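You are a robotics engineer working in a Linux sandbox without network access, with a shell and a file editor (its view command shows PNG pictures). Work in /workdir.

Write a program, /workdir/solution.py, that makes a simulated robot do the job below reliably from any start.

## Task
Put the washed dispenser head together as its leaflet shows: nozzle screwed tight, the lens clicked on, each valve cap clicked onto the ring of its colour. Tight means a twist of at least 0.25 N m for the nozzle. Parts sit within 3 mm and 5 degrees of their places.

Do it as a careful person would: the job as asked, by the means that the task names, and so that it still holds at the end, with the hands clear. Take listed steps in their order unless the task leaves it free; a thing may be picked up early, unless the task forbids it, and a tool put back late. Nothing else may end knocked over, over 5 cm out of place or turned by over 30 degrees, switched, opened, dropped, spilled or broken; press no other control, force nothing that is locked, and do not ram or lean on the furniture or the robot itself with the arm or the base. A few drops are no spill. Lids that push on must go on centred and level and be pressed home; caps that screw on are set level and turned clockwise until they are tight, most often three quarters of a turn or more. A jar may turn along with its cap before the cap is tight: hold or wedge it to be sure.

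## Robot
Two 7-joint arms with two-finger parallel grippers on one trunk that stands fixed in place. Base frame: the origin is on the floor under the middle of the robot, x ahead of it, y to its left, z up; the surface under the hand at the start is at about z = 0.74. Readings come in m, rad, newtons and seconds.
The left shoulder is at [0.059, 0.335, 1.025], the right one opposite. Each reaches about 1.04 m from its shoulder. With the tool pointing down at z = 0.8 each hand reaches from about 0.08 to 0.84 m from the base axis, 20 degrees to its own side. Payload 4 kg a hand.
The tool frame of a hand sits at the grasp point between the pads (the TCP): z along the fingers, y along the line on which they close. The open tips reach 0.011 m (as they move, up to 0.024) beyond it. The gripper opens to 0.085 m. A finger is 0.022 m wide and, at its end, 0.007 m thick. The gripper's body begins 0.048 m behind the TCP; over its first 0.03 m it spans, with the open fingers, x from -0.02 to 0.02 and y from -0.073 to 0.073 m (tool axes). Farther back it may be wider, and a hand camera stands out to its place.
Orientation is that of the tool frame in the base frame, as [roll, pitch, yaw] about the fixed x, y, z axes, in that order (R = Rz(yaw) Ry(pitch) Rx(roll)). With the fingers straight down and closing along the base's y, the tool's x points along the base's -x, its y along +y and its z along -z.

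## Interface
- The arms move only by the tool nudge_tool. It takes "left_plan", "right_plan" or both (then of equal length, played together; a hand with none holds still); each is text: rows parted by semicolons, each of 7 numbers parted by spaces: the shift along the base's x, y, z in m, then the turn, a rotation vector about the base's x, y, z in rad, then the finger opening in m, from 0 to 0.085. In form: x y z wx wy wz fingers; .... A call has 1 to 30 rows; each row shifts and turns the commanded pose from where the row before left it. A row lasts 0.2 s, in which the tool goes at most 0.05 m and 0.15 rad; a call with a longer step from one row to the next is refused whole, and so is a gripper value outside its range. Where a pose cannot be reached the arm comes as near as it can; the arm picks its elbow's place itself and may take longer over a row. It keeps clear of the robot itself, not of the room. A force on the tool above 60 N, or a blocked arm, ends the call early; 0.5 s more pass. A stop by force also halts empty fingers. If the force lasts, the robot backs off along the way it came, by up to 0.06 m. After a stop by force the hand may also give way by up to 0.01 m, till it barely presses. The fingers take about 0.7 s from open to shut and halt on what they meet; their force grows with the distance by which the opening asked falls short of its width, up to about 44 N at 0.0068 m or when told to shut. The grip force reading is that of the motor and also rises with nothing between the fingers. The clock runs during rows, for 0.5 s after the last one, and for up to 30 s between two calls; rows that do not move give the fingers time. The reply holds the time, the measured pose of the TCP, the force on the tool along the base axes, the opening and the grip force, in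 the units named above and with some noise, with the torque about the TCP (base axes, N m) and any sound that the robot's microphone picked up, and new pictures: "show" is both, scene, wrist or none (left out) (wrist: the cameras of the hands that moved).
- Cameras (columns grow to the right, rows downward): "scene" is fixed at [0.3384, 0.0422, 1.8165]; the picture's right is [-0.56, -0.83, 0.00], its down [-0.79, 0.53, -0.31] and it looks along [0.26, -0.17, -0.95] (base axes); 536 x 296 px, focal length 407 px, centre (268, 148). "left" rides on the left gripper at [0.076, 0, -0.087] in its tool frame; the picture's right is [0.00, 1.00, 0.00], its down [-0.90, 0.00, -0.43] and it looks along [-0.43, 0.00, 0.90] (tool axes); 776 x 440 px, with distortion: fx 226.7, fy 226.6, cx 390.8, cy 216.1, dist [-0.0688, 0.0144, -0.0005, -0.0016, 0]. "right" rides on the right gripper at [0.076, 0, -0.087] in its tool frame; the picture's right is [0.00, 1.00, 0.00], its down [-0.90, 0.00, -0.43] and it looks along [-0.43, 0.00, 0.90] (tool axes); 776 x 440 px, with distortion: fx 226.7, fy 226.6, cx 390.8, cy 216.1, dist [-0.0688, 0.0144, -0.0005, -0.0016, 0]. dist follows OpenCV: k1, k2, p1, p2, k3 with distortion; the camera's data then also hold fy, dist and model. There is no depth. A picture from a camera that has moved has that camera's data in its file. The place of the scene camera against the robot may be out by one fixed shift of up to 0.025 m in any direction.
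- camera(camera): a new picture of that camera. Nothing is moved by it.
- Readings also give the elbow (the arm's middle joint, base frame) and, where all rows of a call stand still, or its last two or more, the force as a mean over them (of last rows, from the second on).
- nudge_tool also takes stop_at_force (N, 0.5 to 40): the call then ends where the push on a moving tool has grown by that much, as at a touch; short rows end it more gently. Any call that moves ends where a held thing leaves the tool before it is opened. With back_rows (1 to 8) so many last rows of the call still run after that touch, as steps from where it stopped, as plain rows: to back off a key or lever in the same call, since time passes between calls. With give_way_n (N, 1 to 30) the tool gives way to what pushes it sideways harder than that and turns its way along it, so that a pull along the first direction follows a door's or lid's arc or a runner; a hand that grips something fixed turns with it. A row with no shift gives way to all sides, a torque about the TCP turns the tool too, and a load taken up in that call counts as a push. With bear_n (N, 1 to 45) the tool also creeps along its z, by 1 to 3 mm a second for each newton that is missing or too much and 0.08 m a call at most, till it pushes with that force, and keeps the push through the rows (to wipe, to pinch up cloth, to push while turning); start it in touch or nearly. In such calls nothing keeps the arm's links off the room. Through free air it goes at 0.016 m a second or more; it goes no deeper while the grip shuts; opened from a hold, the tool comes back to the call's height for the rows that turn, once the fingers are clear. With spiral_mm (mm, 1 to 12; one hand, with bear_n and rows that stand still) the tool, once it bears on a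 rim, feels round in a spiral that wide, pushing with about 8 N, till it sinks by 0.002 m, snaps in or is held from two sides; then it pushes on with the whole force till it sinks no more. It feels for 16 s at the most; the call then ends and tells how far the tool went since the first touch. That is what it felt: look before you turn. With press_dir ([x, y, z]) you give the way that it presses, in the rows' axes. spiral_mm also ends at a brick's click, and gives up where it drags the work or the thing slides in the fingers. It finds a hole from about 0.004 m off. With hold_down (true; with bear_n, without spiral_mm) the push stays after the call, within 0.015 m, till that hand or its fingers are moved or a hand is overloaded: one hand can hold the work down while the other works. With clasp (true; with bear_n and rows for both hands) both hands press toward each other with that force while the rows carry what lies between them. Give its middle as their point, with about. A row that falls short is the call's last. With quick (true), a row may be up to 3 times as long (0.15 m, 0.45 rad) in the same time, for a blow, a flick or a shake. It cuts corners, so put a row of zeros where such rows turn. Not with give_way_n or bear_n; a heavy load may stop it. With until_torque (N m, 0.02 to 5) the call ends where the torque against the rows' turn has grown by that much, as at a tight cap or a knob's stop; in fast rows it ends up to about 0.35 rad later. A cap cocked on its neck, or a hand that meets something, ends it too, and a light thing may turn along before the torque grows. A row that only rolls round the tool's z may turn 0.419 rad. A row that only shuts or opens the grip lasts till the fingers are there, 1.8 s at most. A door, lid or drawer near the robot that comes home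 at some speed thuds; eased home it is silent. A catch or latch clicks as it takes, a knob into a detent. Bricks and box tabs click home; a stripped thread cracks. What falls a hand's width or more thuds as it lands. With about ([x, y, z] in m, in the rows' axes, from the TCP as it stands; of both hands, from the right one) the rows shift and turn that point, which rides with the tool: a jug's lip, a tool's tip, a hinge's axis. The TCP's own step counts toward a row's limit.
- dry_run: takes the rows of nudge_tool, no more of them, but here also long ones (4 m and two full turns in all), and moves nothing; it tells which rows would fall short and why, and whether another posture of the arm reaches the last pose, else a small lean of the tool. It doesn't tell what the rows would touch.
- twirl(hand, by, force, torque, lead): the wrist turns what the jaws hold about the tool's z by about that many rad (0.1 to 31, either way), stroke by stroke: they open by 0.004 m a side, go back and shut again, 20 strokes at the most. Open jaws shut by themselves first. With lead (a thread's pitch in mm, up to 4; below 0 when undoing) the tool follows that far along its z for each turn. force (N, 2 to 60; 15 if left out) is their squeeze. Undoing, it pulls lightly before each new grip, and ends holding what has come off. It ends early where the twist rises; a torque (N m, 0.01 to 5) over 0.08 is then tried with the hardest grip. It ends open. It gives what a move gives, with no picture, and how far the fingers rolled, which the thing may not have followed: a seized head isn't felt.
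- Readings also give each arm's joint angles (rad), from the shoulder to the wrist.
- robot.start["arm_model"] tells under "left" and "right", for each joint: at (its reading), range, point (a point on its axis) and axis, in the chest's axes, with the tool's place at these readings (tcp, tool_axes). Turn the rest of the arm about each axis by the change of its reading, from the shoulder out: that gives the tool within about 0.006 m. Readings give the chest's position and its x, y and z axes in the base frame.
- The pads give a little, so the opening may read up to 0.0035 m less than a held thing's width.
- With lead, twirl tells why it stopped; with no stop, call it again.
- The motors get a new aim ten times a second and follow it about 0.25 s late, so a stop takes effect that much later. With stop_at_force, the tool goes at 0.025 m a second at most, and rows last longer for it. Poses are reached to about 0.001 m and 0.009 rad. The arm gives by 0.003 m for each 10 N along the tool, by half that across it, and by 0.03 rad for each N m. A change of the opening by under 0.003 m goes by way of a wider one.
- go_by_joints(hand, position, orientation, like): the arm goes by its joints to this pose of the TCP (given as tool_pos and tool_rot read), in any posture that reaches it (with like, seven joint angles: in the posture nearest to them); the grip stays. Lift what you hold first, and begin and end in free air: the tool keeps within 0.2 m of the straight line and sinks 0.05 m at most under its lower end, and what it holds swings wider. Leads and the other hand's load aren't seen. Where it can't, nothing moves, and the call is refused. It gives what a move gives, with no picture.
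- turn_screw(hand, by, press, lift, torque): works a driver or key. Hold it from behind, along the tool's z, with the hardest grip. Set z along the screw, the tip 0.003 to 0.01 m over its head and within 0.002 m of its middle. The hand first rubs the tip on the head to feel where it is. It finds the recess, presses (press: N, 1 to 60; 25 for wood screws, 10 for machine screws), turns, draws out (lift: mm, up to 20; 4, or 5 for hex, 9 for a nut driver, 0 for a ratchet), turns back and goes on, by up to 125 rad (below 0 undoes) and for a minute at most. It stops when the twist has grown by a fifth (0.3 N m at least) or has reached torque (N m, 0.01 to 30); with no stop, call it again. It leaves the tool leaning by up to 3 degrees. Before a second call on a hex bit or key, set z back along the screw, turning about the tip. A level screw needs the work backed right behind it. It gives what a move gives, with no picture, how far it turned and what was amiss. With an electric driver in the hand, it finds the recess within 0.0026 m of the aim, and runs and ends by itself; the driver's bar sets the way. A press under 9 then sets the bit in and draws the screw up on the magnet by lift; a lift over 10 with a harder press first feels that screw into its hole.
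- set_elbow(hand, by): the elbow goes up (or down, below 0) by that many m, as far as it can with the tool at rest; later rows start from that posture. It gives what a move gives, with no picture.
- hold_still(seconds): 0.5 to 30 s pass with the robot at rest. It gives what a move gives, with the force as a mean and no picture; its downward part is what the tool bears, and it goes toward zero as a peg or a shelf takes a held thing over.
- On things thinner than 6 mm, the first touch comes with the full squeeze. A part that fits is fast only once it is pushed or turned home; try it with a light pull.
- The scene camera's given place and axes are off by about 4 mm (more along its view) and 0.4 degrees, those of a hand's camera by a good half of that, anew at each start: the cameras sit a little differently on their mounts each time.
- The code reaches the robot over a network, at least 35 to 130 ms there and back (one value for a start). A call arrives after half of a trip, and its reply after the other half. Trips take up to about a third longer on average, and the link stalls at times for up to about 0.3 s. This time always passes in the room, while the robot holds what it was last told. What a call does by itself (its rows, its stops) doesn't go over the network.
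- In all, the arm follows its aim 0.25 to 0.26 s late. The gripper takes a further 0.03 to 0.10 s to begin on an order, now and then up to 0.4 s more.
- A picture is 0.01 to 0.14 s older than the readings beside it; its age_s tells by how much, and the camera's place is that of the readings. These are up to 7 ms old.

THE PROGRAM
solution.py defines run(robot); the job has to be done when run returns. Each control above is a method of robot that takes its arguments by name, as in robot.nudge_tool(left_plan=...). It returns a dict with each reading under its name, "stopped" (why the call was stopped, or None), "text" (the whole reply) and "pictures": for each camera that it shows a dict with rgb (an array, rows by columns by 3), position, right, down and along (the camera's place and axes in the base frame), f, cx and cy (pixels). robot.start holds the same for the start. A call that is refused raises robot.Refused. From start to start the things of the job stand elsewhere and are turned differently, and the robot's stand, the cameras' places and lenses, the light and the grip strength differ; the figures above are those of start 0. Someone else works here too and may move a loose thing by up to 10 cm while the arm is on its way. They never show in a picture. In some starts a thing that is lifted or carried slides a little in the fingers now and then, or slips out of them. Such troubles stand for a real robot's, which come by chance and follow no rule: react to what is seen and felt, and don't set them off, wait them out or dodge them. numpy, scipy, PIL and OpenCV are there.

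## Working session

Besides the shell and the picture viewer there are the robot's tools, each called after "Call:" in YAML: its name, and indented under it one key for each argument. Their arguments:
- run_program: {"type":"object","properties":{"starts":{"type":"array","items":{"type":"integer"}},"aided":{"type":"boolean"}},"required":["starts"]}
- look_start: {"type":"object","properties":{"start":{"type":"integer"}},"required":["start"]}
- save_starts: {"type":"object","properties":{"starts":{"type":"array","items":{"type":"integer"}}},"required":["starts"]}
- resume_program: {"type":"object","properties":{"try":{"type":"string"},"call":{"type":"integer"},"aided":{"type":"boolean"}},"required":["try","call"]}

Start 0 reads:
t: 0.0
left_tool_pos: [0.4319, 0.1572, 1.0862]
left_tool_rot: [3.141, 0.0, -3.141]
left_contact_force: [0.8, -0.7, -0.2]
left_wrist_torque: [-0.01, 0.0, -0.01]
left_finger_gap: 0.0854
left_grip_force: 0.1
left_joint angles: [-0.161, 0.339, -0.845, 1.436, 0.253, 1.478, 2.463]
left_elbow: [0.1913, 0.3576, 1.421]
right_tool_pos: [0.5233, -0.3457, 1.0081]
right_tool_rot: [-3.142, 0.002, 3.141]
right_contact_force: [-0.1, 0.3, -1.5]
right_wrist_torque: [-0.02, 0.0, -0.02]
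right_finger_gap: 0.0851
right_grip_force: 0.1
right_joint angles: [-0.7, 0.686, -1.215, 1.452, 0.642, 1.442, 2.623]
right_elbow: [0.2529, -0.5081, 1.353]
chest position: [0.0002, -0.0002, 1.0247]
chest axes: [[1.0, 0.0004, 0.0], [-0.0004, 1.0, 0.0], [0.0, 0.0, 1.0]]
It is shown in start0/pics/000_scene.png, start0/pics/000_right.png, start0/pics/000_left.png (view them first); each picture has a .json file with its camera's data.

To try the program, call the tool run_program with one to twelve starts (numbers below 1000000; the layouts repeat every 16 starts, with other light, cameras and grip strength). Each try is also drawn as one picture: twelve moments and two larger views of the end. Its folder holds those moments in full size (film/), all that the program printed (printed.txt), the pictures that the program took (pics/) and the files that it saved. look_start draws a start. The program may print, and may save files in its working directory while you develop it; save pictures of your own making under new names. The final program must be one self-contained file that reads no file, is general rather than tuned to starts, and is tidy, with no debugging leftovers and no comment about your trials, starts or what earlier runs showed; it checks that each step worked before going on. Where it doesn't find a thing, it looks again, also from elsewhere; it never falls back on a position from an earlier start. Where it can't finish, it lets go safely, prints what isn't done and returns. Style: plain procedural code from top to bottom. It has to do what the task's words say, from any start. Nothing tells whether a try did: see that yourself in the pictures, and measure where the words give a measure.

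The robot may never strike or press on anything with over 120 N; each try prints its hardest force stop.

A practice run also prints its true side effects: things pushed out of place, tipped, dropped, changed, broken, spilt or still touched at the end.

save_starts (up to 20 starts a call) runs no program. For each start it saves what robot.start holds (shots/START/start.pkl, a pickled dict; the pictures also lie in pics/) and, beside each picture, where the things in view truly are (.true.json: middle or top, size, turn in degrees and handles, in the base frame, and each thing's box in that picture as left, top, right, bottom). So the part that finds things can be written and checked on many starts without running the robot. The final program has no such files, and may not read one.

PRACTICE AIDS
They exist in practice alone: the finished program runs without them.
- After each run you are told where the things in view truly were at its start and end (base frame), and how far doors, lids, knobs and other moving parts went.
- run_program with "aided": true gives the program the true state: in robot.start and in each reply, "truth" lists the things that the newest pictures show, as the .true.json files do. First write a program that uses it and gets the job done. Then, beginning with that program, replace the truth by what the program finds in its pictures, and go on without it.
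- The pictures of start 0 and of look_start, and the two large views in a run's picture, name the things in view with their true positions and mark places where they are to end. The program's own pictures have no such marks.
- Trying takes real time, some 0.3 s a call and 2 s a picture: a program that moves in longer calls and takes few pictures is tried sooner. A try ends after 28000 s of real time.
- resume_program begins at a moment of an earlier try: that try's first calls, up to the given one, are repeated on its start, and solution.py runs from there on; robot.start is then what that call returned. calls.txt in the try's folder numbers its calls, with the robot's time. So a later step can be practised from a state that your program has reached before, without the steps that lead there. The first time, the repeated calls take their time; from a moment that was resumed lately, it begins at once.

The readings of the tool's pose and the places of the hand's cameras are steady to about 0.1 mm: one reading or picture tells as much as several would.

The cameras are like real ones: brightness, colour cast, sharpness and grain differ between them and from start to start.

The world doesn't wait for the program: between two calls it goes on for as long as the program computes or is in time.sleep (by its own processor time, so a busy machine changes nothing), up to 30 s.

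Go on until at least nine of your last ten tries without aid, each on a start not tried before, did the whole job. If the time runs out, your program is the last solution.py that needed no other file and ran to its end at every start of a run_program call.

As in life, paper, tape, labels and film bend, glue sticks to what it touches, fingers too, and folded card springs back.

```bash
cd /workdir; ls -laR . | head -50; for f in start0/pics/*.json; do echo $f; cat $f; echo; done; nproc; free -g; python3 -c "import cv2, numpy, scipy; print(cv2.__version__, numpy.__version__, scipy.__version__)"
```

```text
.:
total 16
drwxr-xr-x  4 agent agent 4096 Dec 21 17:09 .
drwxr-xr-x 22 root  root  4096 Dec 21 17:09 ..
drwxr-xr-x  2 agent agent 4096 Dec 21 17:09 pics
drwxr-xr-x  3 agent agent 4096 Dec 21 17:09 start0

./pics:
total 8
drwxr-xr-x 2 agent agent 4096 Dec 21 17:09 .
drwxr-xr-x 4 agent agent 4096 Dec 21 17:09 ..

./start0:
total 12
drwxr-xr-x 3 agent agent 4096 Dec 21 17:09 .
drwxr-xr-x 4 agent agent 4096 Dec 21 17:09 ..
drwxr-xr-x 2 agent agent 4096 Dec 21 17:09 pics

./start0/pics:
total 1092
drwxr-xr-x 2 agent agent   4096 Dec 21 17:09 .
drwxr-xr-x 3 agent agent   4096 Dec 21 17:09 ..
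-rw-r--r-- 1 agent agent    277 Jan  1  1970 000_left.json
-rw-r--r-- 1 agent agent 415263 Jan  1  1970 000_left.png
-rw-r--r-- 1 agent agent    274 Jan  1  1970 000_right.json
-rw-r--r-- 1 agent agent 429222 Jan  1  1970 000_right.png
-rw-r--r-- 1 agent agent    199 Jan  1  1970 000_scene.json
-rw-r--r-- 1 agent agent 247194 Jan  1  1970 000_scene.png
start0/pics/000_left.json
{"position": [0.3558, 0.1576, 1.1733], "right": [0.0004, 1.0, -0.0002], "down": [0.9023, -0.0002, 0.4311], "along": [0.4311, -0.0003, -0.9023], "f": 226.7, "cx": 390.8, "cy": 216.1, "fy": 226.6, "dist": [-0.0688, 0.0144, -0.0005, -0.0016, 0], "model": "radial", "age_s": 0.105}
start0/pics/000_right.json
{"position": [0.4479, -0.3461, 1.0957], "right": [0.0005, 1.0, 0.0003], "down": [0.9016, -0.0006, 0.4325], "along": [0.4325, -0.0, -0.9016], "f": 226.7, "cx": 390.8, "cy": 216.1, "fy": 226.6, "dist": [-0.0688, 0.0144, -0.0005, -0.0016, 0], "model": "radial", "age_s": 0.115}
start0/pics/000_scene.json
{"position": [0.3384, 0.0422, 1.8165], "right": [-0.5611, -0.8278, 0.0], "down": [-0.7868, 0.5333, -0.3108], "along": [0.2573, -0.1744, -0.9505], "f": 406.6, "cx": 268.0, "cy": 148.0, "age_s": 0.115}
2
               total        used        free      shared  buff/cache   available
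Mem:               3           0           3           0           0           3
Swap:              0           0           0
4.12.0 2.3.5 1.16.1
```

View /workdir/start0/pics/000_scene.png

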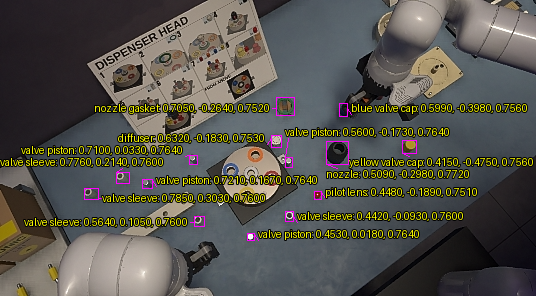

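View /workdir/start0/pics/000_right.png

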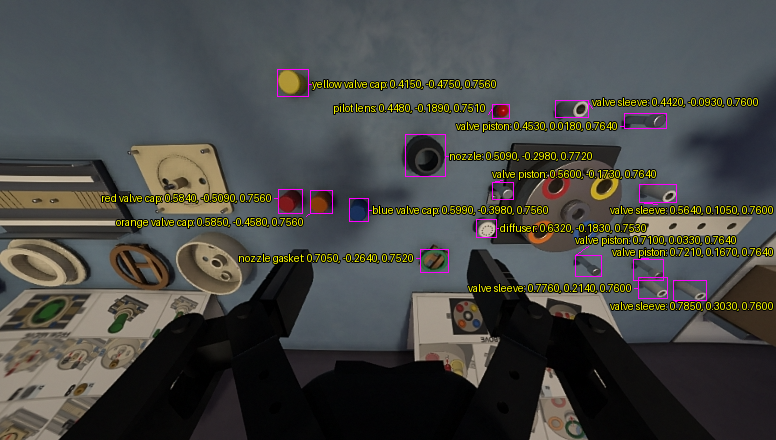

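View /workdir/start0/pics/000_left.png

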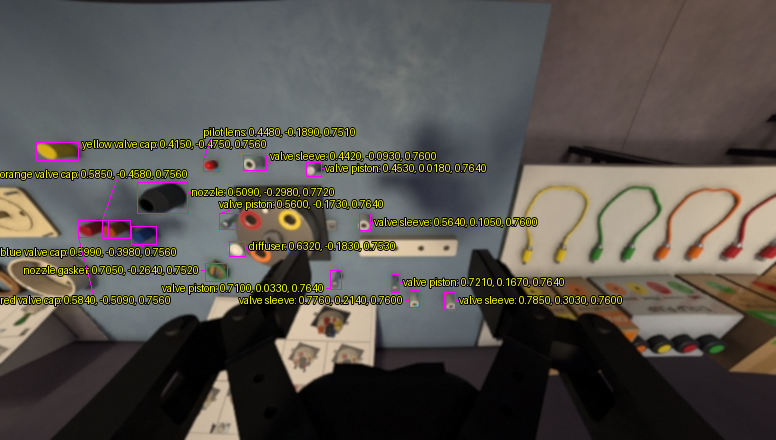

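Call:
save_starts:
  starts: [0,1,2,3,4,5,6,7,8,9,10,11,12,13,14,15]

```text
shots/0: start.pkl, pics/000_scene.true.json, pics/000_right.true.json, pics/000_left.true.json
shots/1: start.pkl, pics/000_scene.true.json, pics/000_right.true.json, pics/000_left.true.json
shots/2: start.pkl, pics/000_scene.true.json, pics/000_right.true.json, pics/000_left.true.json
shots/3: start.pkl, pics/000_scene.true.json, pics/000_right.true.json, pics/000_left.true.json
shots/4: start.pkl, pics/000_scene.true.json, pics/000_right.true.json, pics/000_left.true.json
shots/5: start.pkl, pics/000_scene.true.json, pics/000_right.true.json, pics/000_left.true.json
shots/6: start.pkl, pics/000_scene.true.json, pics/000_right.true.json, pics/000_left.true.json
shots/7: start.pkl, pics/000_scene.true.json, pics/000_right.true.json, pics/000_left.true.json
shots/8: start.pkl, pics/000_scene.true.json, pics/000_right.true.json, pics/000_left.true.json
shots/9: start.pkl, pics/000_scene.true.json, pics/000_right.true.json, pics/000_left.true.json
shots/10: start.pkl, pics/000_scene.true.json, pics/000_right.true.json, pics/000_left.true.json
shots/11: start.pkl, pics/000_scene.true.json, pics/000_right.true.json, pics/000_left.true.json
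shots/12: start.pkl, pics/000_scene.true.json, pics/000_right.true.json, pics/000_left.true.json
shots/13: start.pkl, pics/000_scene.true.json, pics/000_right.true.json, pics/000_left.true.json
shots/14: start.pkl, pics/000_scene.true.json, pics/000_right.true.json, pics/000_left.true.json
shots/15: start.pkl, pics/000_scene.true.json, pics/000_right.true.json, pics/000_left.true.json
```

```bash
cd /workdir; ls -R shots/0; cat shots/0/pics/000_scene.true.json; echo; cat shots/0/pics/000_right.true.json; python3 -c "
import pickle
d=pickle.load(open('shots/0/start.pkl','rb'))
for k,v in d.items():
    if k=='pictures':
        for c,p in v.items(): print(c,{a:(b.shape if hasattr(b,'shape') else b) for a,b in p.items()})
    else: print(k,repr(v))
"; pip list 2>/dev/null
```

```text
shots/0:
pics
start.pkl

shots/0/pics:
000_left.json
000_left.png
000_left.true.json
000_right.json
000_right.png
000_right.true.json
000_scene.json
000_scene.png
000_scene.true.json
{"time_s": 0.0, "things": [{"name": "valve sleeve", "centre": [0.776, 0.214, 0.76], "size": [0.02, 0.02, 0.04], "yaw": 22.0, "tilt": 0, "foot_top_z": [0.74, 0.78], "box": [116, 172, 129, 183]}, {"name": "valve piston", "centre": [0.453, 0.018, 0.764], "size": [0.017, 0.017, 0.048], "yaw": 163.0, "tilt": 0, "foot_top_z": [0.74, 0.788], "box": [247, 233, 254, 240]}, {"name": "valve sleeve", "centre": [0.442, -0.093, 0.76], "size": [0.02, 0.02, 0.04], "yaw": 19.0, "tilt": 0, "foot_top_z": [0.74, 0.78], "box": [285, 211, 293, 221]}, {"name": "valve piston", "centre": [0.721, 0.167, 0.764], "size": [0.017, 0.017, 0.048], "yaw": 95.0, "tilt": 0, "foot_top_z": [0.74, 0.788], "box": [142, 179, 152, 188]}, {"name": "valve sleeve", "centre": [0.785, 0.303, 0.76], "size": [0.02, 0.02, 0.04], "yaw": 180.0, "tilt": 0, "foot_top_z":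 [0.74, 0.78], "box": [84, 188, 98, 199]}, {"name": "valve piston", "centre": [0.71, 0.033, 0.764], "size": [0.017, 0.017, 0.048], "yaw": 120.0, "tilt": 0, "foot_top_z": [0.74, 0.788], "box": [189, 155, 197, 164]}, {"name": "valve sleeve", "centre": [0.564, 0.105, 0.76], "size": [0.02, 0.02, 0.04], "yaw": -26.0, "tilt": 0, "foot_top_z": [0.74, 0.78], "box": [194, 216, 204, 226]}, {"name": "valve piston", "centre": [0.56, -0.173, 0.764], "size": [0.017, 0.017, 0.048], "yaw": 115.0, "tilt": 0, "foot_top_z": [0.74, 0.788], "box": [285, 157, 292, 167]}, {"name": "nozzle gasket", "centre": [0.705, -0.264, 0.752], "size": [0.052, 0.052, 0.005], "yaw": 59.0, "tilt": 0, "foot_top_z": [0.75, 0.755], "box": [276, 97, 294, 115]}, {"name": "diffuser", "centre": [0.632, -0.183, 0.753], "size": [0.03, 0.03, 0.027], "yaw": -59.0, "tilt": 0, "foot_top_z": [0.74, 0.767], "box": [271, 135, 281, 147]}, {"name": "yellow valve cap", "centre": [0.415, -0.475, 0.756], "size": [0.028, 0.028, 0.032], "yaw": 26.0, "tilt": 0, "foot_top_z": [0.74, 0.772], "box": [402, 140, 416, 153]}, {"name": "blue valve cap", "centre": [0.599, -0.398, 0.756], "size": [0.028, 0.028, 0.032], "yaw": -115.0, "tilt": 0, "foot_top_z": [0.74, 0.772], "box": [339, 103, 347, 116]}, {"name": "orange valve cap", "centre": [0.585, -0.458, 0.756], "size": [0.028, 0.028, 0.032], "yaw": -90.0, "tilt": 0, "foot_top_z": [0.74, 0.772]}, {"name": "red valve cap", "centre": [0.584, -0.509, 0.756], "size": [0.028, 0.028, 0.032], "yaw": 106.0, "tilt": 0, "foot_top_z": [0.74, 0.772]}, {"name": "nozzle", "centre": [0.509, -0.298, 0.772], "size": [0.052, 0.052, 0.064], "yaw": 25.0, "tilt": 0, "foot_top_z": [0.74, 0.804], "box": [326, 141, 348, 164]}, {"name": "pilot lens", "centre": [0.448, -0.189, 0.751], "size": [0.018, 0.018, 0.022],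 "yaw": -20.0, "tilt": 0, "foot_top_z": [0.74, 0.762], "box": [314, 191, 321, 199]}]}
{"time_s": 0.0, "things": [{"name": "valve sleeve", "centre": [0.776, 0.214, 0.76], "size": [0.02, 0.02, 0.04], "yaw": 22.0, "tilt": 0, "foot_top_z": [0.74, 0.78], "box": [638, 277, 667, 298]}, {"name": "valve piston", "centre": [0.453, 0.018, 0.764], "size": [0.017, 0.017, 0.048], "yaw": 163.0, "tilt": 0, "foot_top_z": [0.74, 0.788], "box": [624, 113, 666, 128]}, {"name": "valve sleeve", "centre": [0.442, -0.093, 0.76], "size": [0.02, 0.02, 0.04], "yaw": 19.0, "tilt": 0, "foot_top_z": [0.74, 0.78], "box": [555, 100, 588, 117]}, {"name": "valve piston", "centre": [0.721, 0.167, 0.764], "size": [0.017, 0.017, 0.048], "yaw": 95.0, "tilt": 0, "foot_top_z": [0.74, 0.788], "box": [633, 259, 663, 280]}, {"name": "valve sleeve", "centre": [0.785, 0.303, 0.76], "size": [0.02, 0.02, 0.04], "yaw": 180.0, "tilt": 0, "foot_top_z": [0.74, 0.78], "box": [673, 280, 706, 300]}, {"name": "valve piston", "centre": [0.71, 0.033, 0.764], "size": [0.017, 0.017, 0.048], "yaw": 120.0, "tilt": 0, "foot_top_z": [0.74, 0.788], "box": [575, 255, 601, 276]}, {"name": "valve sleeve", "centre": [0.564, 0.105, 0.76], "size": [0.02, 0.02, 0.04], "yaw": -26.0, "tilt": 0, "foot_top_z": [0.74, 0.78], "box": [639, 184, 676, 202]}, {"name": "valve piston", "centre": [0.56, -0.173, 0.764], "size": [0.017, 0.017, 0.048], "yaw": 115.0, "tilt": 0, "foot_top_z": [0.74, 0.788], "box": [492, 182, 513, 199]}, {"name": "nozzle gasket", "centre": [0.705, -0.264, 0.752], "size": [0.052, 0.052, 0.005], "yaw": 59.0, "tilt": 0, "foot_top_z": [0.75, 0.755], "box": [420, 249, 448, 272]}, {"name": "diffuser", "centre": [0.632, -0.183, 0.753], "size": [0.03, 0.03, 0.027], "yaw": -59.0, "tilt": 0, "foot_top_z": [0.74, 0.767], "box": [476, 219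, 496, 237]}, {"name": "yellow valve cap", "centre": [0.415, -0.475, 0.756], "size": [0.028, 0.028, 0.032], "yaw": 26.0, "tilt": 0, "foot_top_z": [0.74, 0.772], "box": [277, 69, 308, 96]}, {"name": "blue valve cap", "centre": [0.599, -0.398, 0.756], "size": [0.028, 0.028, 0.032], "yaw": -115.0, "tilt": 0, "foot_top_z": [0.74, 0.772], "box": [349, 198, 368, 221]}, {"name": "orange valve cap", "centre": [0.585, -0.458, 0.756], "size": [0.028, 0.028, 0.032], "yaw": -90.0, "tilt": 0, "foot_top_z": [0.74, 0.772], "box": [310, 190, 332, 213]}, {"name": "red valve cap", "centre": [0.584, -0.509, 0.756], "size": [0.028, 0.028, 0.032], "yaw": 106.0, "tilt": 0, "foot_top_z": [0.74, 0.772], "box": [278, 189, 302, 213]}, {"name": "nozzle", "centre": [0.509, -0.298, 0.772], "size": [0.052, 0.052, 0.064], "yaw": 25.0, "tilt": 0, "foot_top_z": [0.74, 0.804], "box": [405, 134, 445, 176]}, {"name": "pilot lens", "centre": [0.448, -0.189, 0.751], "size": [0.018, 0.018, 0.022], "yaw": -20.0, "tilt": 0, "foot_top_z": [0.74, 0.762], "box": [492, 104, 509, 118]}]}stopped None
text 't: 0.0\nleft_tool_pos: [0.4319, 0.1572, 1.0862]\nleft_tool_rot: [3.141, 0.0, -3.141]\nleft_contact_force: [0.8, -0.7, -0.2]\nleft_wrist_torque: [-0.01, 0.0, -0.01]\nleft_finger_gap: 0.0854\nleft_grip_force: 0.1\nleft_joint angles: [-0.161, 0.339, -0.845, 1.436, 0.253, 1.478, 2.463]\nleft_elbow: [0.1913, 0.3576, 1.421]\nright_tool_pos: [0.5233, -0.3457, 1.0081]\nright_tool_rot: [-3.142, 0.002, 3.141]\nright_contact_force: [-0.1, 0.3, -1.5]\nright_wrist_torque: [-0.02, 0.0, -0.02]\nright_finger_gap: 0.0851\nright_grip_force: 0.1\nright_joint angles: [-0.7, 0.686, -1.215, 1.452, 0.642, 1.442, 2.623]\nright_elbow: [0.2529, -0.5081, 1.353]\nchest position: [0.0002, -0.0002, 1.0247]\nchest axes: [[1.0, 0.0004, 0.0], [-0.0004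, 1.0, 0.0], [0.0, 0.0, 1.0]]'
t 0.0
left_tool_pos [0.4319, 0.1572, 1.0862]
left_tool_rot [3.141, 0.0, -3.141]
left_contact_force [0.8, -0.7, -0.2]
left_wrist_torque [-0.01, 0.0, -0.01]
left_finger_gap 0.0854
left_grip_force 0.1
left_joint angles [-0.161, 0.339, -0.845, 1.436, 0.253, 1.478, 2.463]
left_elbow [0.1913, 0.3576, 1.421]
right_tool_pos [0.5233, -0.3457, 1.0081]
right_tool_rot [-3.142, 0.002, 3.141]
right_contact_force [-0.1, 0.3, -1.5]
right_wrist_torque [-0.02, 0.0, -0.02]
right_finger_gap 0.0851
right_grip_force 0.1
right_joint angles [-0.7, 0.686, -1.215, 1.452, 0.642, 1.442, 2.623]
right_elbow [0.2529, -0.5081, 1.353]
chest position [0.0002, -0.0002, 1.0247]
chest axes [[1.0, 0.0004, 0.0], [-0.0004, 1.0, 0.0], [0.0, 0.0, 1.0]]
scene {'position': (3,), 'right': (3,), 'down': (3,), 'along': (3,), 'f': 406.6, 'cx': 268.0, 'cy': 148.0, 'age_s': 0.115, 'rgb': (296, 536, 3)}
right {'position': (3,), 'right': (3,), 'down': (3,), 'along': (3,), 'f': 226.7, 'cx': 390.8, 'cy': 216.1, 'fy': 226.6, 'dist': (5,), 'model': 'radial', 'age_s': 0.115, 'rgb': (440, 776, 3)}
left {'position': (3,), 'right': (3,), 'down': (3,), 'along': (3,), 'f': 226.7, 'cx': 390.8, 'cy': 216.1, 'fy': 226.6, 'dist': (5,), 'model': 'radial', 'age_s': 0.105, 'rgb': (440, 776, 3)}
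arm_model {'left': {'at': [-0.15987, 0.33912, -0.84456, 1.43641, 0.25237, 1.47794, 2.46179], 'range': [[-3.05433, 3.05433], [-2.19911, 2.19911], [-3.05433, 3.05433], [0.03491, 2.53073], [-3.05433, 3.05433], [-2.04204, 2.04204], [-3.05433, 3.05433]], 'point': [[0.06, 0.33, -0.1284], [0.0591, 0.3353, 0.0], [0.1272, 0.3527, 0.1984], [0.1926, 0.359, 0.3984], [0.3503, 0.2237, 0.3807], [0.4322, 0.1573, 0.3709], [0.4321, 0.1571, 0.2034]], 'axis': [[0.0, 0.0, -1.0], [-0.1591, 0.9873, 0.0], [0.3285, 0.0529, 0.943], [0.5904, 0.7678, -0.2487], [0.7746, -0.6256, -0.0925], [0.6283, 0.778, -0.0001], [0.0002, -0.0002, -1.0]], 'slides': [False, False, False, False, False, False, False], 'tcp': [0.4322, 0.1571, 0.0614], 'tool_axes': [[-1.0, -0.0004, -0.0002], [-0.0004, 1.0, -0.0002], [0.0002, -0.0002, -1.0]]}, 'right': {'at': [-0.69935, 0.68574, -1.2151, 1.45281, 0.64211, 1.44112, 2.62253], 'range': [[-3.05433, 3.05433], [-2.19911, 2.19911], [-3.05433, 3.05433], [0.03491, 2.53073], [-3.05433, 3.05433], [-2.04204, 2.04204], [-3.05433, 3.05433]], 'point': [[0.06, -0.33, -0.1284], [0.0565, -0.3341, 0.0], [0.1544, -0.4247, 0.1628], [0.2542, -0.5058, 0.3294], [0.4316, -0.3986, 0.3066], [0.5227, -0.3463, 0.293], [0.5229, -0.3461, 0.1255]], 'axis': [[0.0, 0.0, 1.0], [0.6437, 0.7653, 0.0], [-0.4846, 0.4076, -0.7739], [-0.331, 0.7335, 0.5936], [-0.8611, -0.4921, 0.1279], [-0.4962, 0.8682, -0.0005], [-0.0015, -0.0003, 1.0]], 'slides': [False, False, False, False, False, False, False], 'tcp': [0.5231, -0.3461, -0.0165], 'tool_axes': [[-1.0, -0.0002, -0.0015], [-0.0002, 1.0, 0.0003], [0.0015, 0.0003, -1.0]]}}
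```

```bash
cd /workdir; mkdir -p v; python3 -c "
import cv2, numpy as np
for g in range(2):
    ims=[cv2.imread(f'shots/{i}/pics/000_scene.png') for i in range(g*8,g*8+8)]
    ims=[cv2.resize(i,(804,444),interpolation=cv2.INTER_CUBIC) for i in ims]
    cv2.imwrite(f'v/scenes{g}.png',np.vstack([np.hstack(ims[r*2:r*2+2]) for r in range(4)]))
im=cv2.imread('shots/0/pics/000_scene.png')
cv2.imwrite('v/s0.png',cv2.resize(im,None,fx=3,fy=3,interpolation=cv2.INTER_CUBIC))
"
```

```text
(no output)
```

View /workdir/v/s0.png

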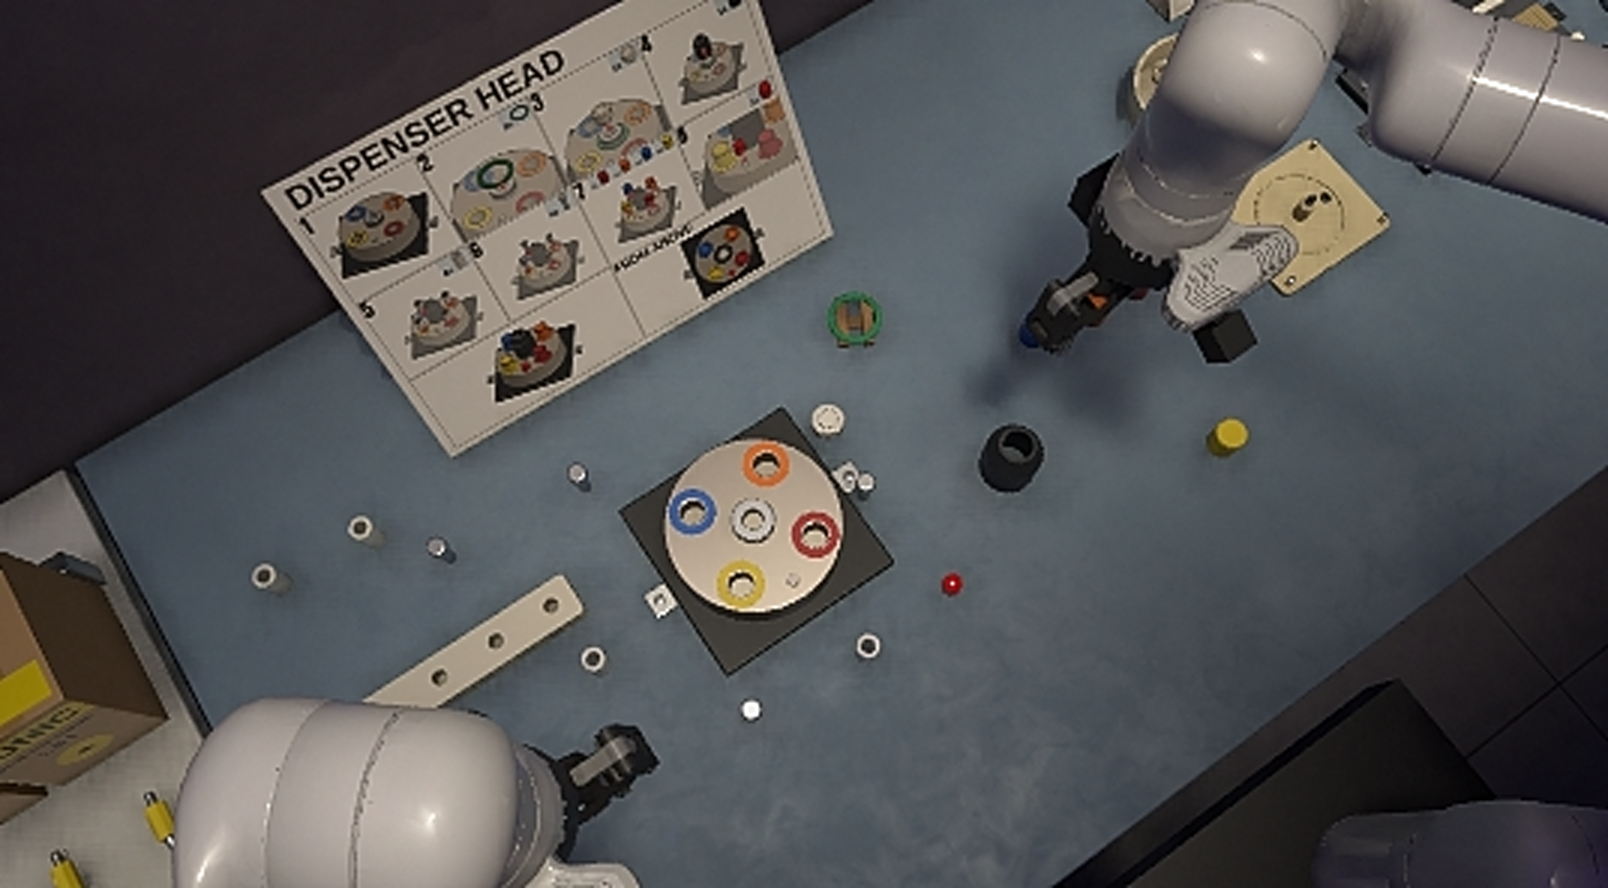

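View /workdir/v/scenes0.png

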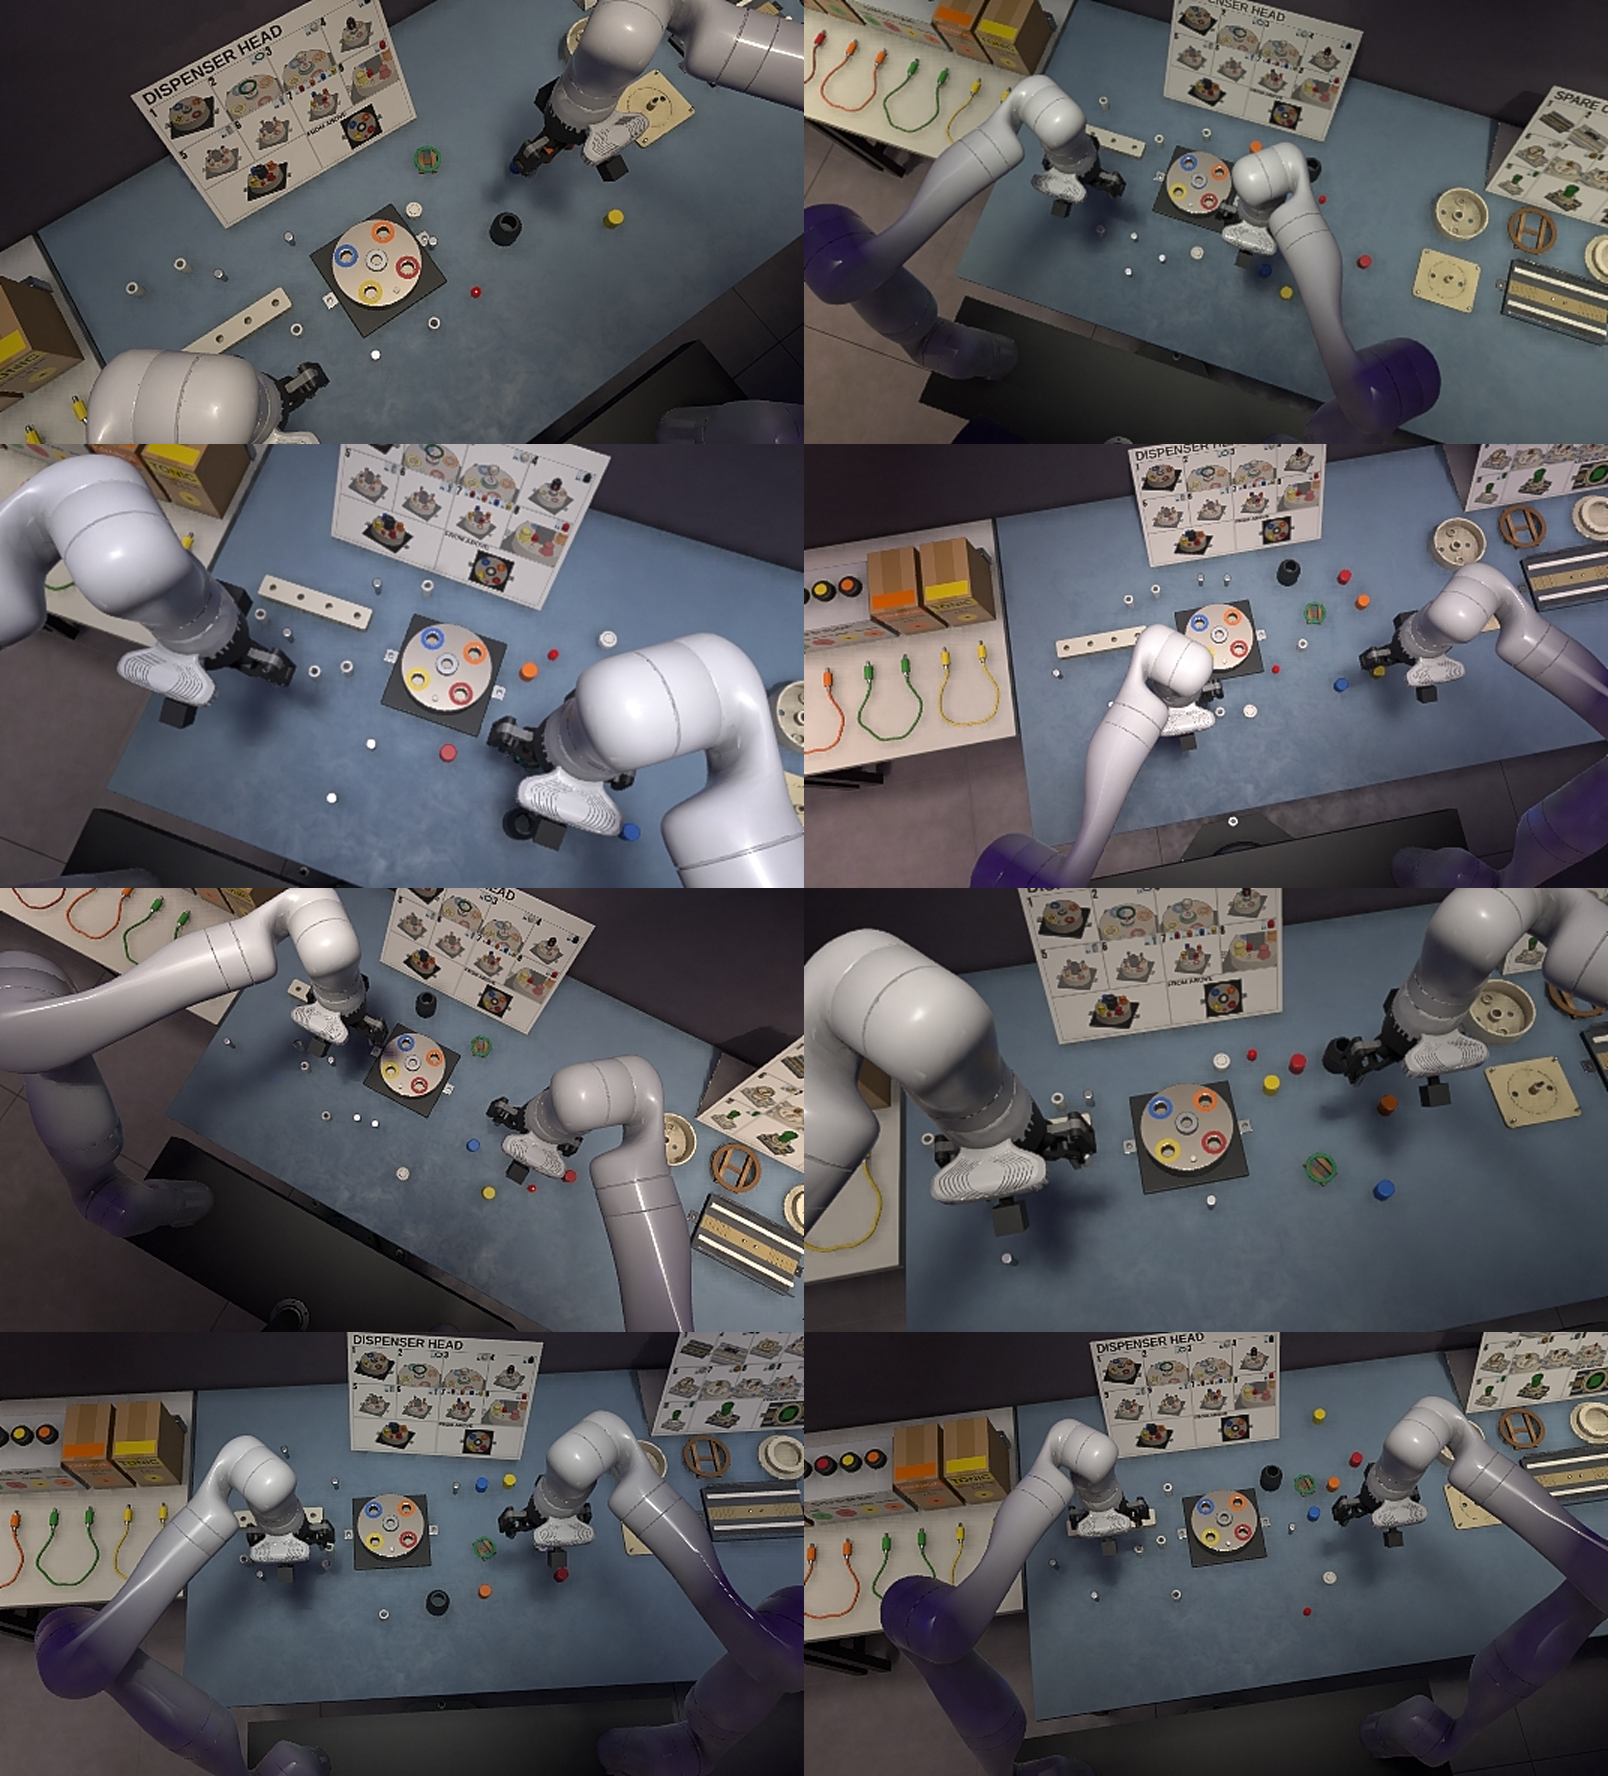

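View /workdir/v/scenes1.png

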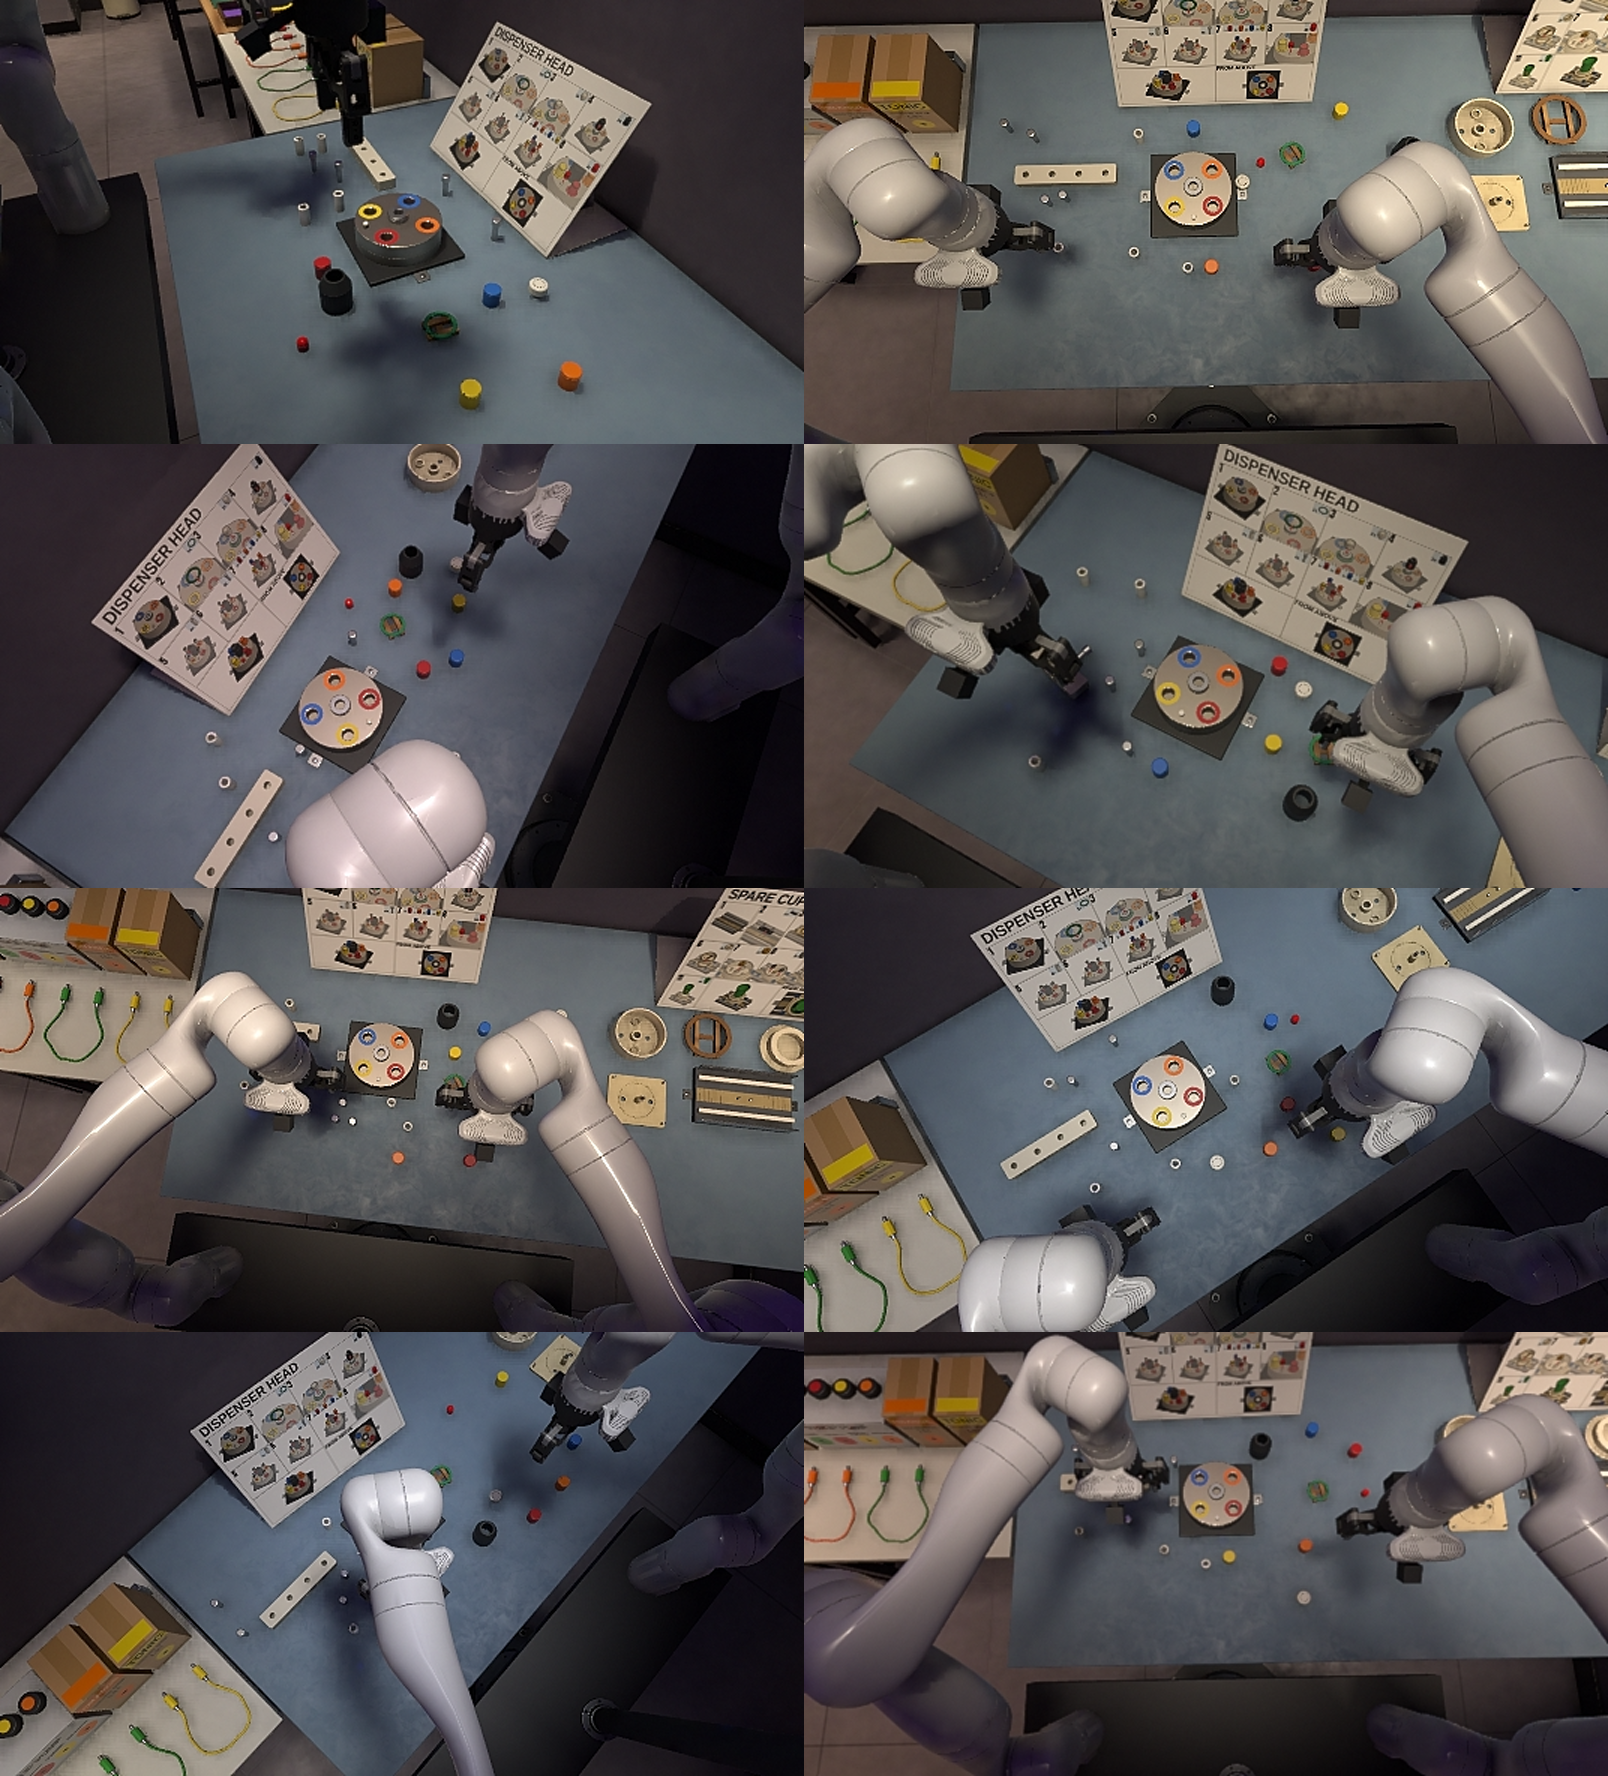

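```bash
cd /workdir; python3 -c "
import json,pickle
import numpy as np
from collections import defaultdict
allp=defaultdict(list)
for s in range(16):
    d=pickle.load(open(f'shots/{s}/start.pkl','rb'))
    T={}
    for c in ['scene','left','right']:
        for t in json.load(open(f'shots/{s}/pics/000_{c}.true.json'))['things']:
            T[(t['name'],tuple(t['centre']))]=t
    print(s,len(T),d['left_tool_pos'],d['right_tool_pos'],d['chest position'],d['chest axes'][0], set(t['foot_top_z'][0] for t in T.values()), set(t['tilt'] for t in T.values()), d['pictures']['left']['f'],d['pictures']['right']['f'],d['pictures']['left']['rgb'].shape, d['pictures']['scene']['rgb'].shape)
    P=np.array([k[1] for k in T]); N=[k[0] for k in T]
    D=np.linalg.norm(P[:,None,:2]-P[None,:,:2],axis=2)+np.eye(len(P))
    i,j=np.unravel_index(D.argmin(),D.shape); print('   min dist',D.min().round(3),N[i],N[j])
    for k,t in T.items(): allp[k[0]].append(list(k[1])+t['size'])
for n,v in allp.items():
    v=np.array(v); print(n,len(v),v.min(0),v.max(0))
"
```

```text
0 16 [0.4319, 0.1572, 1.0862] [0.5233, -0.3457, 1.0081] [0.0002, -0.0002, 1.0247] [1.0, 0.0004, 0.0] {0.74, 0.75} {0} 226.7 226.7 (440, 776, 3) (296, 536, 3)
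   min dist 0.051 orange valve cap red valve cap
1 16 [0.4201, 0.1869, 1.0742] [0.4411, -0.1296, 1.0448] [0.0001, 0.0, 1.0248] [1.0, 0.0004, 0.0] {0.74, 0.75} {0} 226.7 226.7 (440, 776, 3) (296, 536, 3)
   min dist 0.068 yellow valve cap blue valve cap
2 16 [0.4137, 0.2008, 1.0929] [0.4274, -0.1696, 1.0848] [0.0002, -0.0003, 1.0247] [1.0, 0.0004, 0.0] {0.74, 0.75} {0} 226.7 226.7 (440, 776, 3) (296, 536, 3)
   min dist 0.056 valve sleeve valve sleeve
3 16 [0.4507, 0.0904, 1.0445] [0.4539, -0.2992, 1.0569] [-0.0001, 0.0001, 1.0248] [1.0, 0.0004, 0.0] {0.74, 0.75} {0} 226.7 226.7 (440, 776, 3) (296, 536, 3)
   min dist 0.062 valve piston valve piston
4 16 [0.5265, 0.1351, 1.0326] [0.4959, -0.2228, 1.0543] [-0.0, 0.0001, 1.0249] [1.0, 0.0004, 0.0] {0.74, 0.75} {0} 226.7 226.7 (440, 776, 3) (296, 536, 3)
   min dist 0.045 valve piston valve piston
5 16 [0.4436, 0.3146, 1.1079] [0.5254, -0.1383, 1.0058] [-0.0, 0.0001, 1.0248] [1.0, 0.0, 0.0] {0.74, 0.75} {0} 226.7 226.7 (440, 776, 3) (296, 536, 3)
   min dist 0.054 valve sleeve valve piston
6 16 [0.4524, 0.3015, 1.07] [0.4422, -0.1258, 1.1105] [0.0, 0.0, 1.0246] [1.0, 0.0004, 0.0] {0.74, 0.75} {0} 226.7 226.7 (440, 776, 3) (296, 536, 3)
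   min dist 0.041 valve sleeve valve sleeve
7 16 [0.5186, 0.1633, 1.0084] [0.4448, -0.3123, 1.0612] [0.0, -0.0001, 1.0248] [1.0, 0.0004, 0.0] {0.74, 0.75} {0} 226.7 226.7 (440, 776, 3) (296, 536, 3)
   min dist 0.056 valve sleeve valve sleeve
8 16 [0.4165, 0.1948, 1.0891] [0.4428, -0.1238, 1.0963] [0.0001, -0.0, 1.0246] [1.0, 0.0, 0.0] {0.74, 0.75} {0} 226.7 226.7 (440, 776, 3) (296, 536, 3)
   min dist 0.051 valve sleeve valve sleeve
9 16 [0.4633, 0.2831, 1.0953] [0.4335, -0.1538, 1.1044] [0.0001, -0.0, 1.0247] [1.0, 0.0004, 0.0] {0.74, 0.75} {0} 226.7 226.7 (440, 776, 3) (296, 536, 3)
   min dist 0.036 valve piston valve piston
10 16 [0.4125, 0.2028, 1.0963] [0.4996, -0.2139, 1.0425] [-0.0, 0.0001, 1.0247] [1.0, 0.0004, 0.0] {0.74, 0.75} {0} 226.7 226.7 (440, 776, 3) (296, 536, 3)
   min dist 0.067 orange valve cap nozzle
11 16 [0.4082, 0.2118, 1.092] [0.5085, -0.1916, 1.009] [0.0, -0.0001, 1.0246] [1.0, 0.0, 0.0] {0.74, 0.734, 0.75} {0, 85} 226.7 226.7 (440, 776, 3) (296, 536, 3)
   min dist 0.061 valve piston blue valve cap
12 16 [0.4402, 0.1329, 1.0661] [0.4297, -0.1638, 1.082] [0.0, -0.0, 1.025] [1.0, 0.0004, 0.0] {0.74, 0.75} {0} 226.7 226.7 (440, 776, 3) (296, 536, 3)
   min dist 0.041 valve piston valve piston
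13 16 [0.4276, 0.1688, 1.0897] [0.4211, -0.1844, 1.1083] [-0.0, 0.0002, 1.0249] [1.0, 0.0, 0.0] {0.74, 0.75} {0} 226.7 226.7 (440, 776, 3) (296, 536, 3)
   min dist 0.048 valve piston valve sleeve
14 16 [0.4473, 0.1078, 1.0642] [0.3952, -0.2356, 1.1065] [0.0001, -0.0, 1.0249] [1.0, 0.0004, 0.0] {0.74, 0.75} {0} 226.7 226.7 (440, 776, 3) (296, 536, 3)
   min dist 0.06 valve piston valve piston
15 16 [0.5099, 0.1883, 1.0483] [0.4081, -0.2116, 1.0951] [0.0001, 0.0001, 1.0248] [1.0, 0.0004, 0.0] {0.74, 0.75} {0} 226.7 226.7 (440, 776, 3) (296, 536, 3)
   min dist 0.057 valve sleeve yellow valve cap
valve sleeve 64 [ 0.342 -0.205  0.76   0.02   0.02   0.04 ] [0.811 0.557 0.76  0.02  0.02  0.04 ]
valve piston 64 [ 0.312 -0.225  0.747  0.017  0.017  0.048] [0.793 0.46  0.764 0.017 0.017 0.048]
nozzle gasket 16 [ 0.481 -0.283  0.752  0.052  0.052  0.005] [ 0.715 -0.08   0.752  0.052  0.052  0.005]
diffuser 16 [ 0.341 -0.389  0.753  0.03   0.03   0.027] [0.737 0.046 0.753 0.03  0.03  0.027]
yellow valve cap 16 [ 0.37  -0.487  0.756  0.028  0.028  0.032] [0.839 0.004 0.756 0.028 0.028 0.032]
blue valve cap 16 [ 0.392 -0.474  0.756  0.028  0.028  0.032] [0.775 0.075 0.756 0.028 0.028 0.032]
orange valve cap 16 [ 0.345 -0.458  0.756  0.028  0.028  0.032] [ 0.721 -0.003  0.756  0.028  0.028  0.032]
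red valve cap 16 [ 0.344 -0.509  0.756  0.028  0.028  0.032] [0.732 0.001 0.756 0.028 0.028 0.032]
nozzle 16 [ 0.377 -0.417  0.772  0.052  0.052  0.064] [0.764 0.076 0.772 0.052 0.052 0.064]
pilot lens 16 [ 0.348 -0.352  0.751  0.018  0.018  0.022] [ 0.748 -0.012  0.751  0.018  0.018  0.022]
```

Call:
look_start:
  start: 8

```text
t: 0.0
left_tool_pos: [0.4165, 0.1948, 1.0891]
left_tool_rot: [-3.141, 0.0, 3.141]
left_contact_force: [0.1, -0.6, -0.3]
left_wrist_torque: [0.01, 0.01, 0.0]
left_finger_gap: 0.0853
left_grip_force: 0.0
left_joint angles: [0.03, 0.19, -0.408, 1.525, 0.075, 1.442, 2.702]
left_elbow: [0.1393, 0.3336, 1.4421]
right_tool_pos: [0.4428, -0.1238, 1.0963]
right_tool_rot: [-3.142, 0.002, 3.14]
right_contact_force: [0.3, -0.5, 0.5]
right_wrist_torque: [-0.02, 0.01, 0.04]
right_finger_gap: 0.0852
right_grip_force: 0.0
right_joint angles: [0.117, 0.34, -0.553, 1.335, 0.178, 1.513, 2.485]
right_elbow: [0.1994, -0.3202, 1.4225]
chest position: [0.0001, -0.0, 1.0246]
chest axes: [[1.0, 0.0, 0.0], [0.0, 1.0, 0.0], [0.0, 0.0, 1.0]]
pictures: runs/002_start8/pics/000_scene.png, runs/002_start8/pics/000_right.png, runs/002_start8/pics/000_left.png
```

View /workdir/runs/002_start8/pics/000_right.png

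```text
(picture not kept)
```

```bash
cd /workdir; ls -R runs; python3 -c "
import json
for c in ['scene','left','right']:
    for t in json.load(open(f'shots/11/pics/000_{c}.true.json'))['things']:
        if t['tilt']>0: print(c,t)
import cv2, numpy as np
cv2.imwrite('v/a.png',np.vstack([cv2.resize(cv2.imread(f'shots/11/pics/000_{c}.png'),None,fx=2,fy=2,interpolation=cv2.INTER_CUBIC) for c in ['left','right']]))
"
```

```text
runs:
002_start8

runs/002_start8:
pics

runs/002_start8/pics:
000_left.json
000_left.png
000_right.json
000_right.png
000_scene.json
000_scene.png
scene {'name': 'valve piston', 'centre': [0.549, 0.31, 0.747], 'size': [0.017, 0.017, 0.048], 'yaw': 76.0, 'tilt': 85, 'foot_top_z': [0.734, 0.761], 'box': [182, 134, 192, 144]}
left {'name': 'valve piston', 'centre': [0.549, 0.31, 0.747], 'size': [0.017, 0.017, 0.048], 'yaw': 76.0, 'tilt': 85, 'foot_top_z': [0.734, 0.761], 'box': [427, 213, 440, 232]}
right {'name': 'valve piston', 'centre': [0.549, 0.31, 0.747], 'size': [0.017, 0.017, 0.048], 'yaw': 76.0, 'tilt': 85, 'foot_top_z': [0.734, 0.761], 'box': [660, 177, 689, 205]}
```

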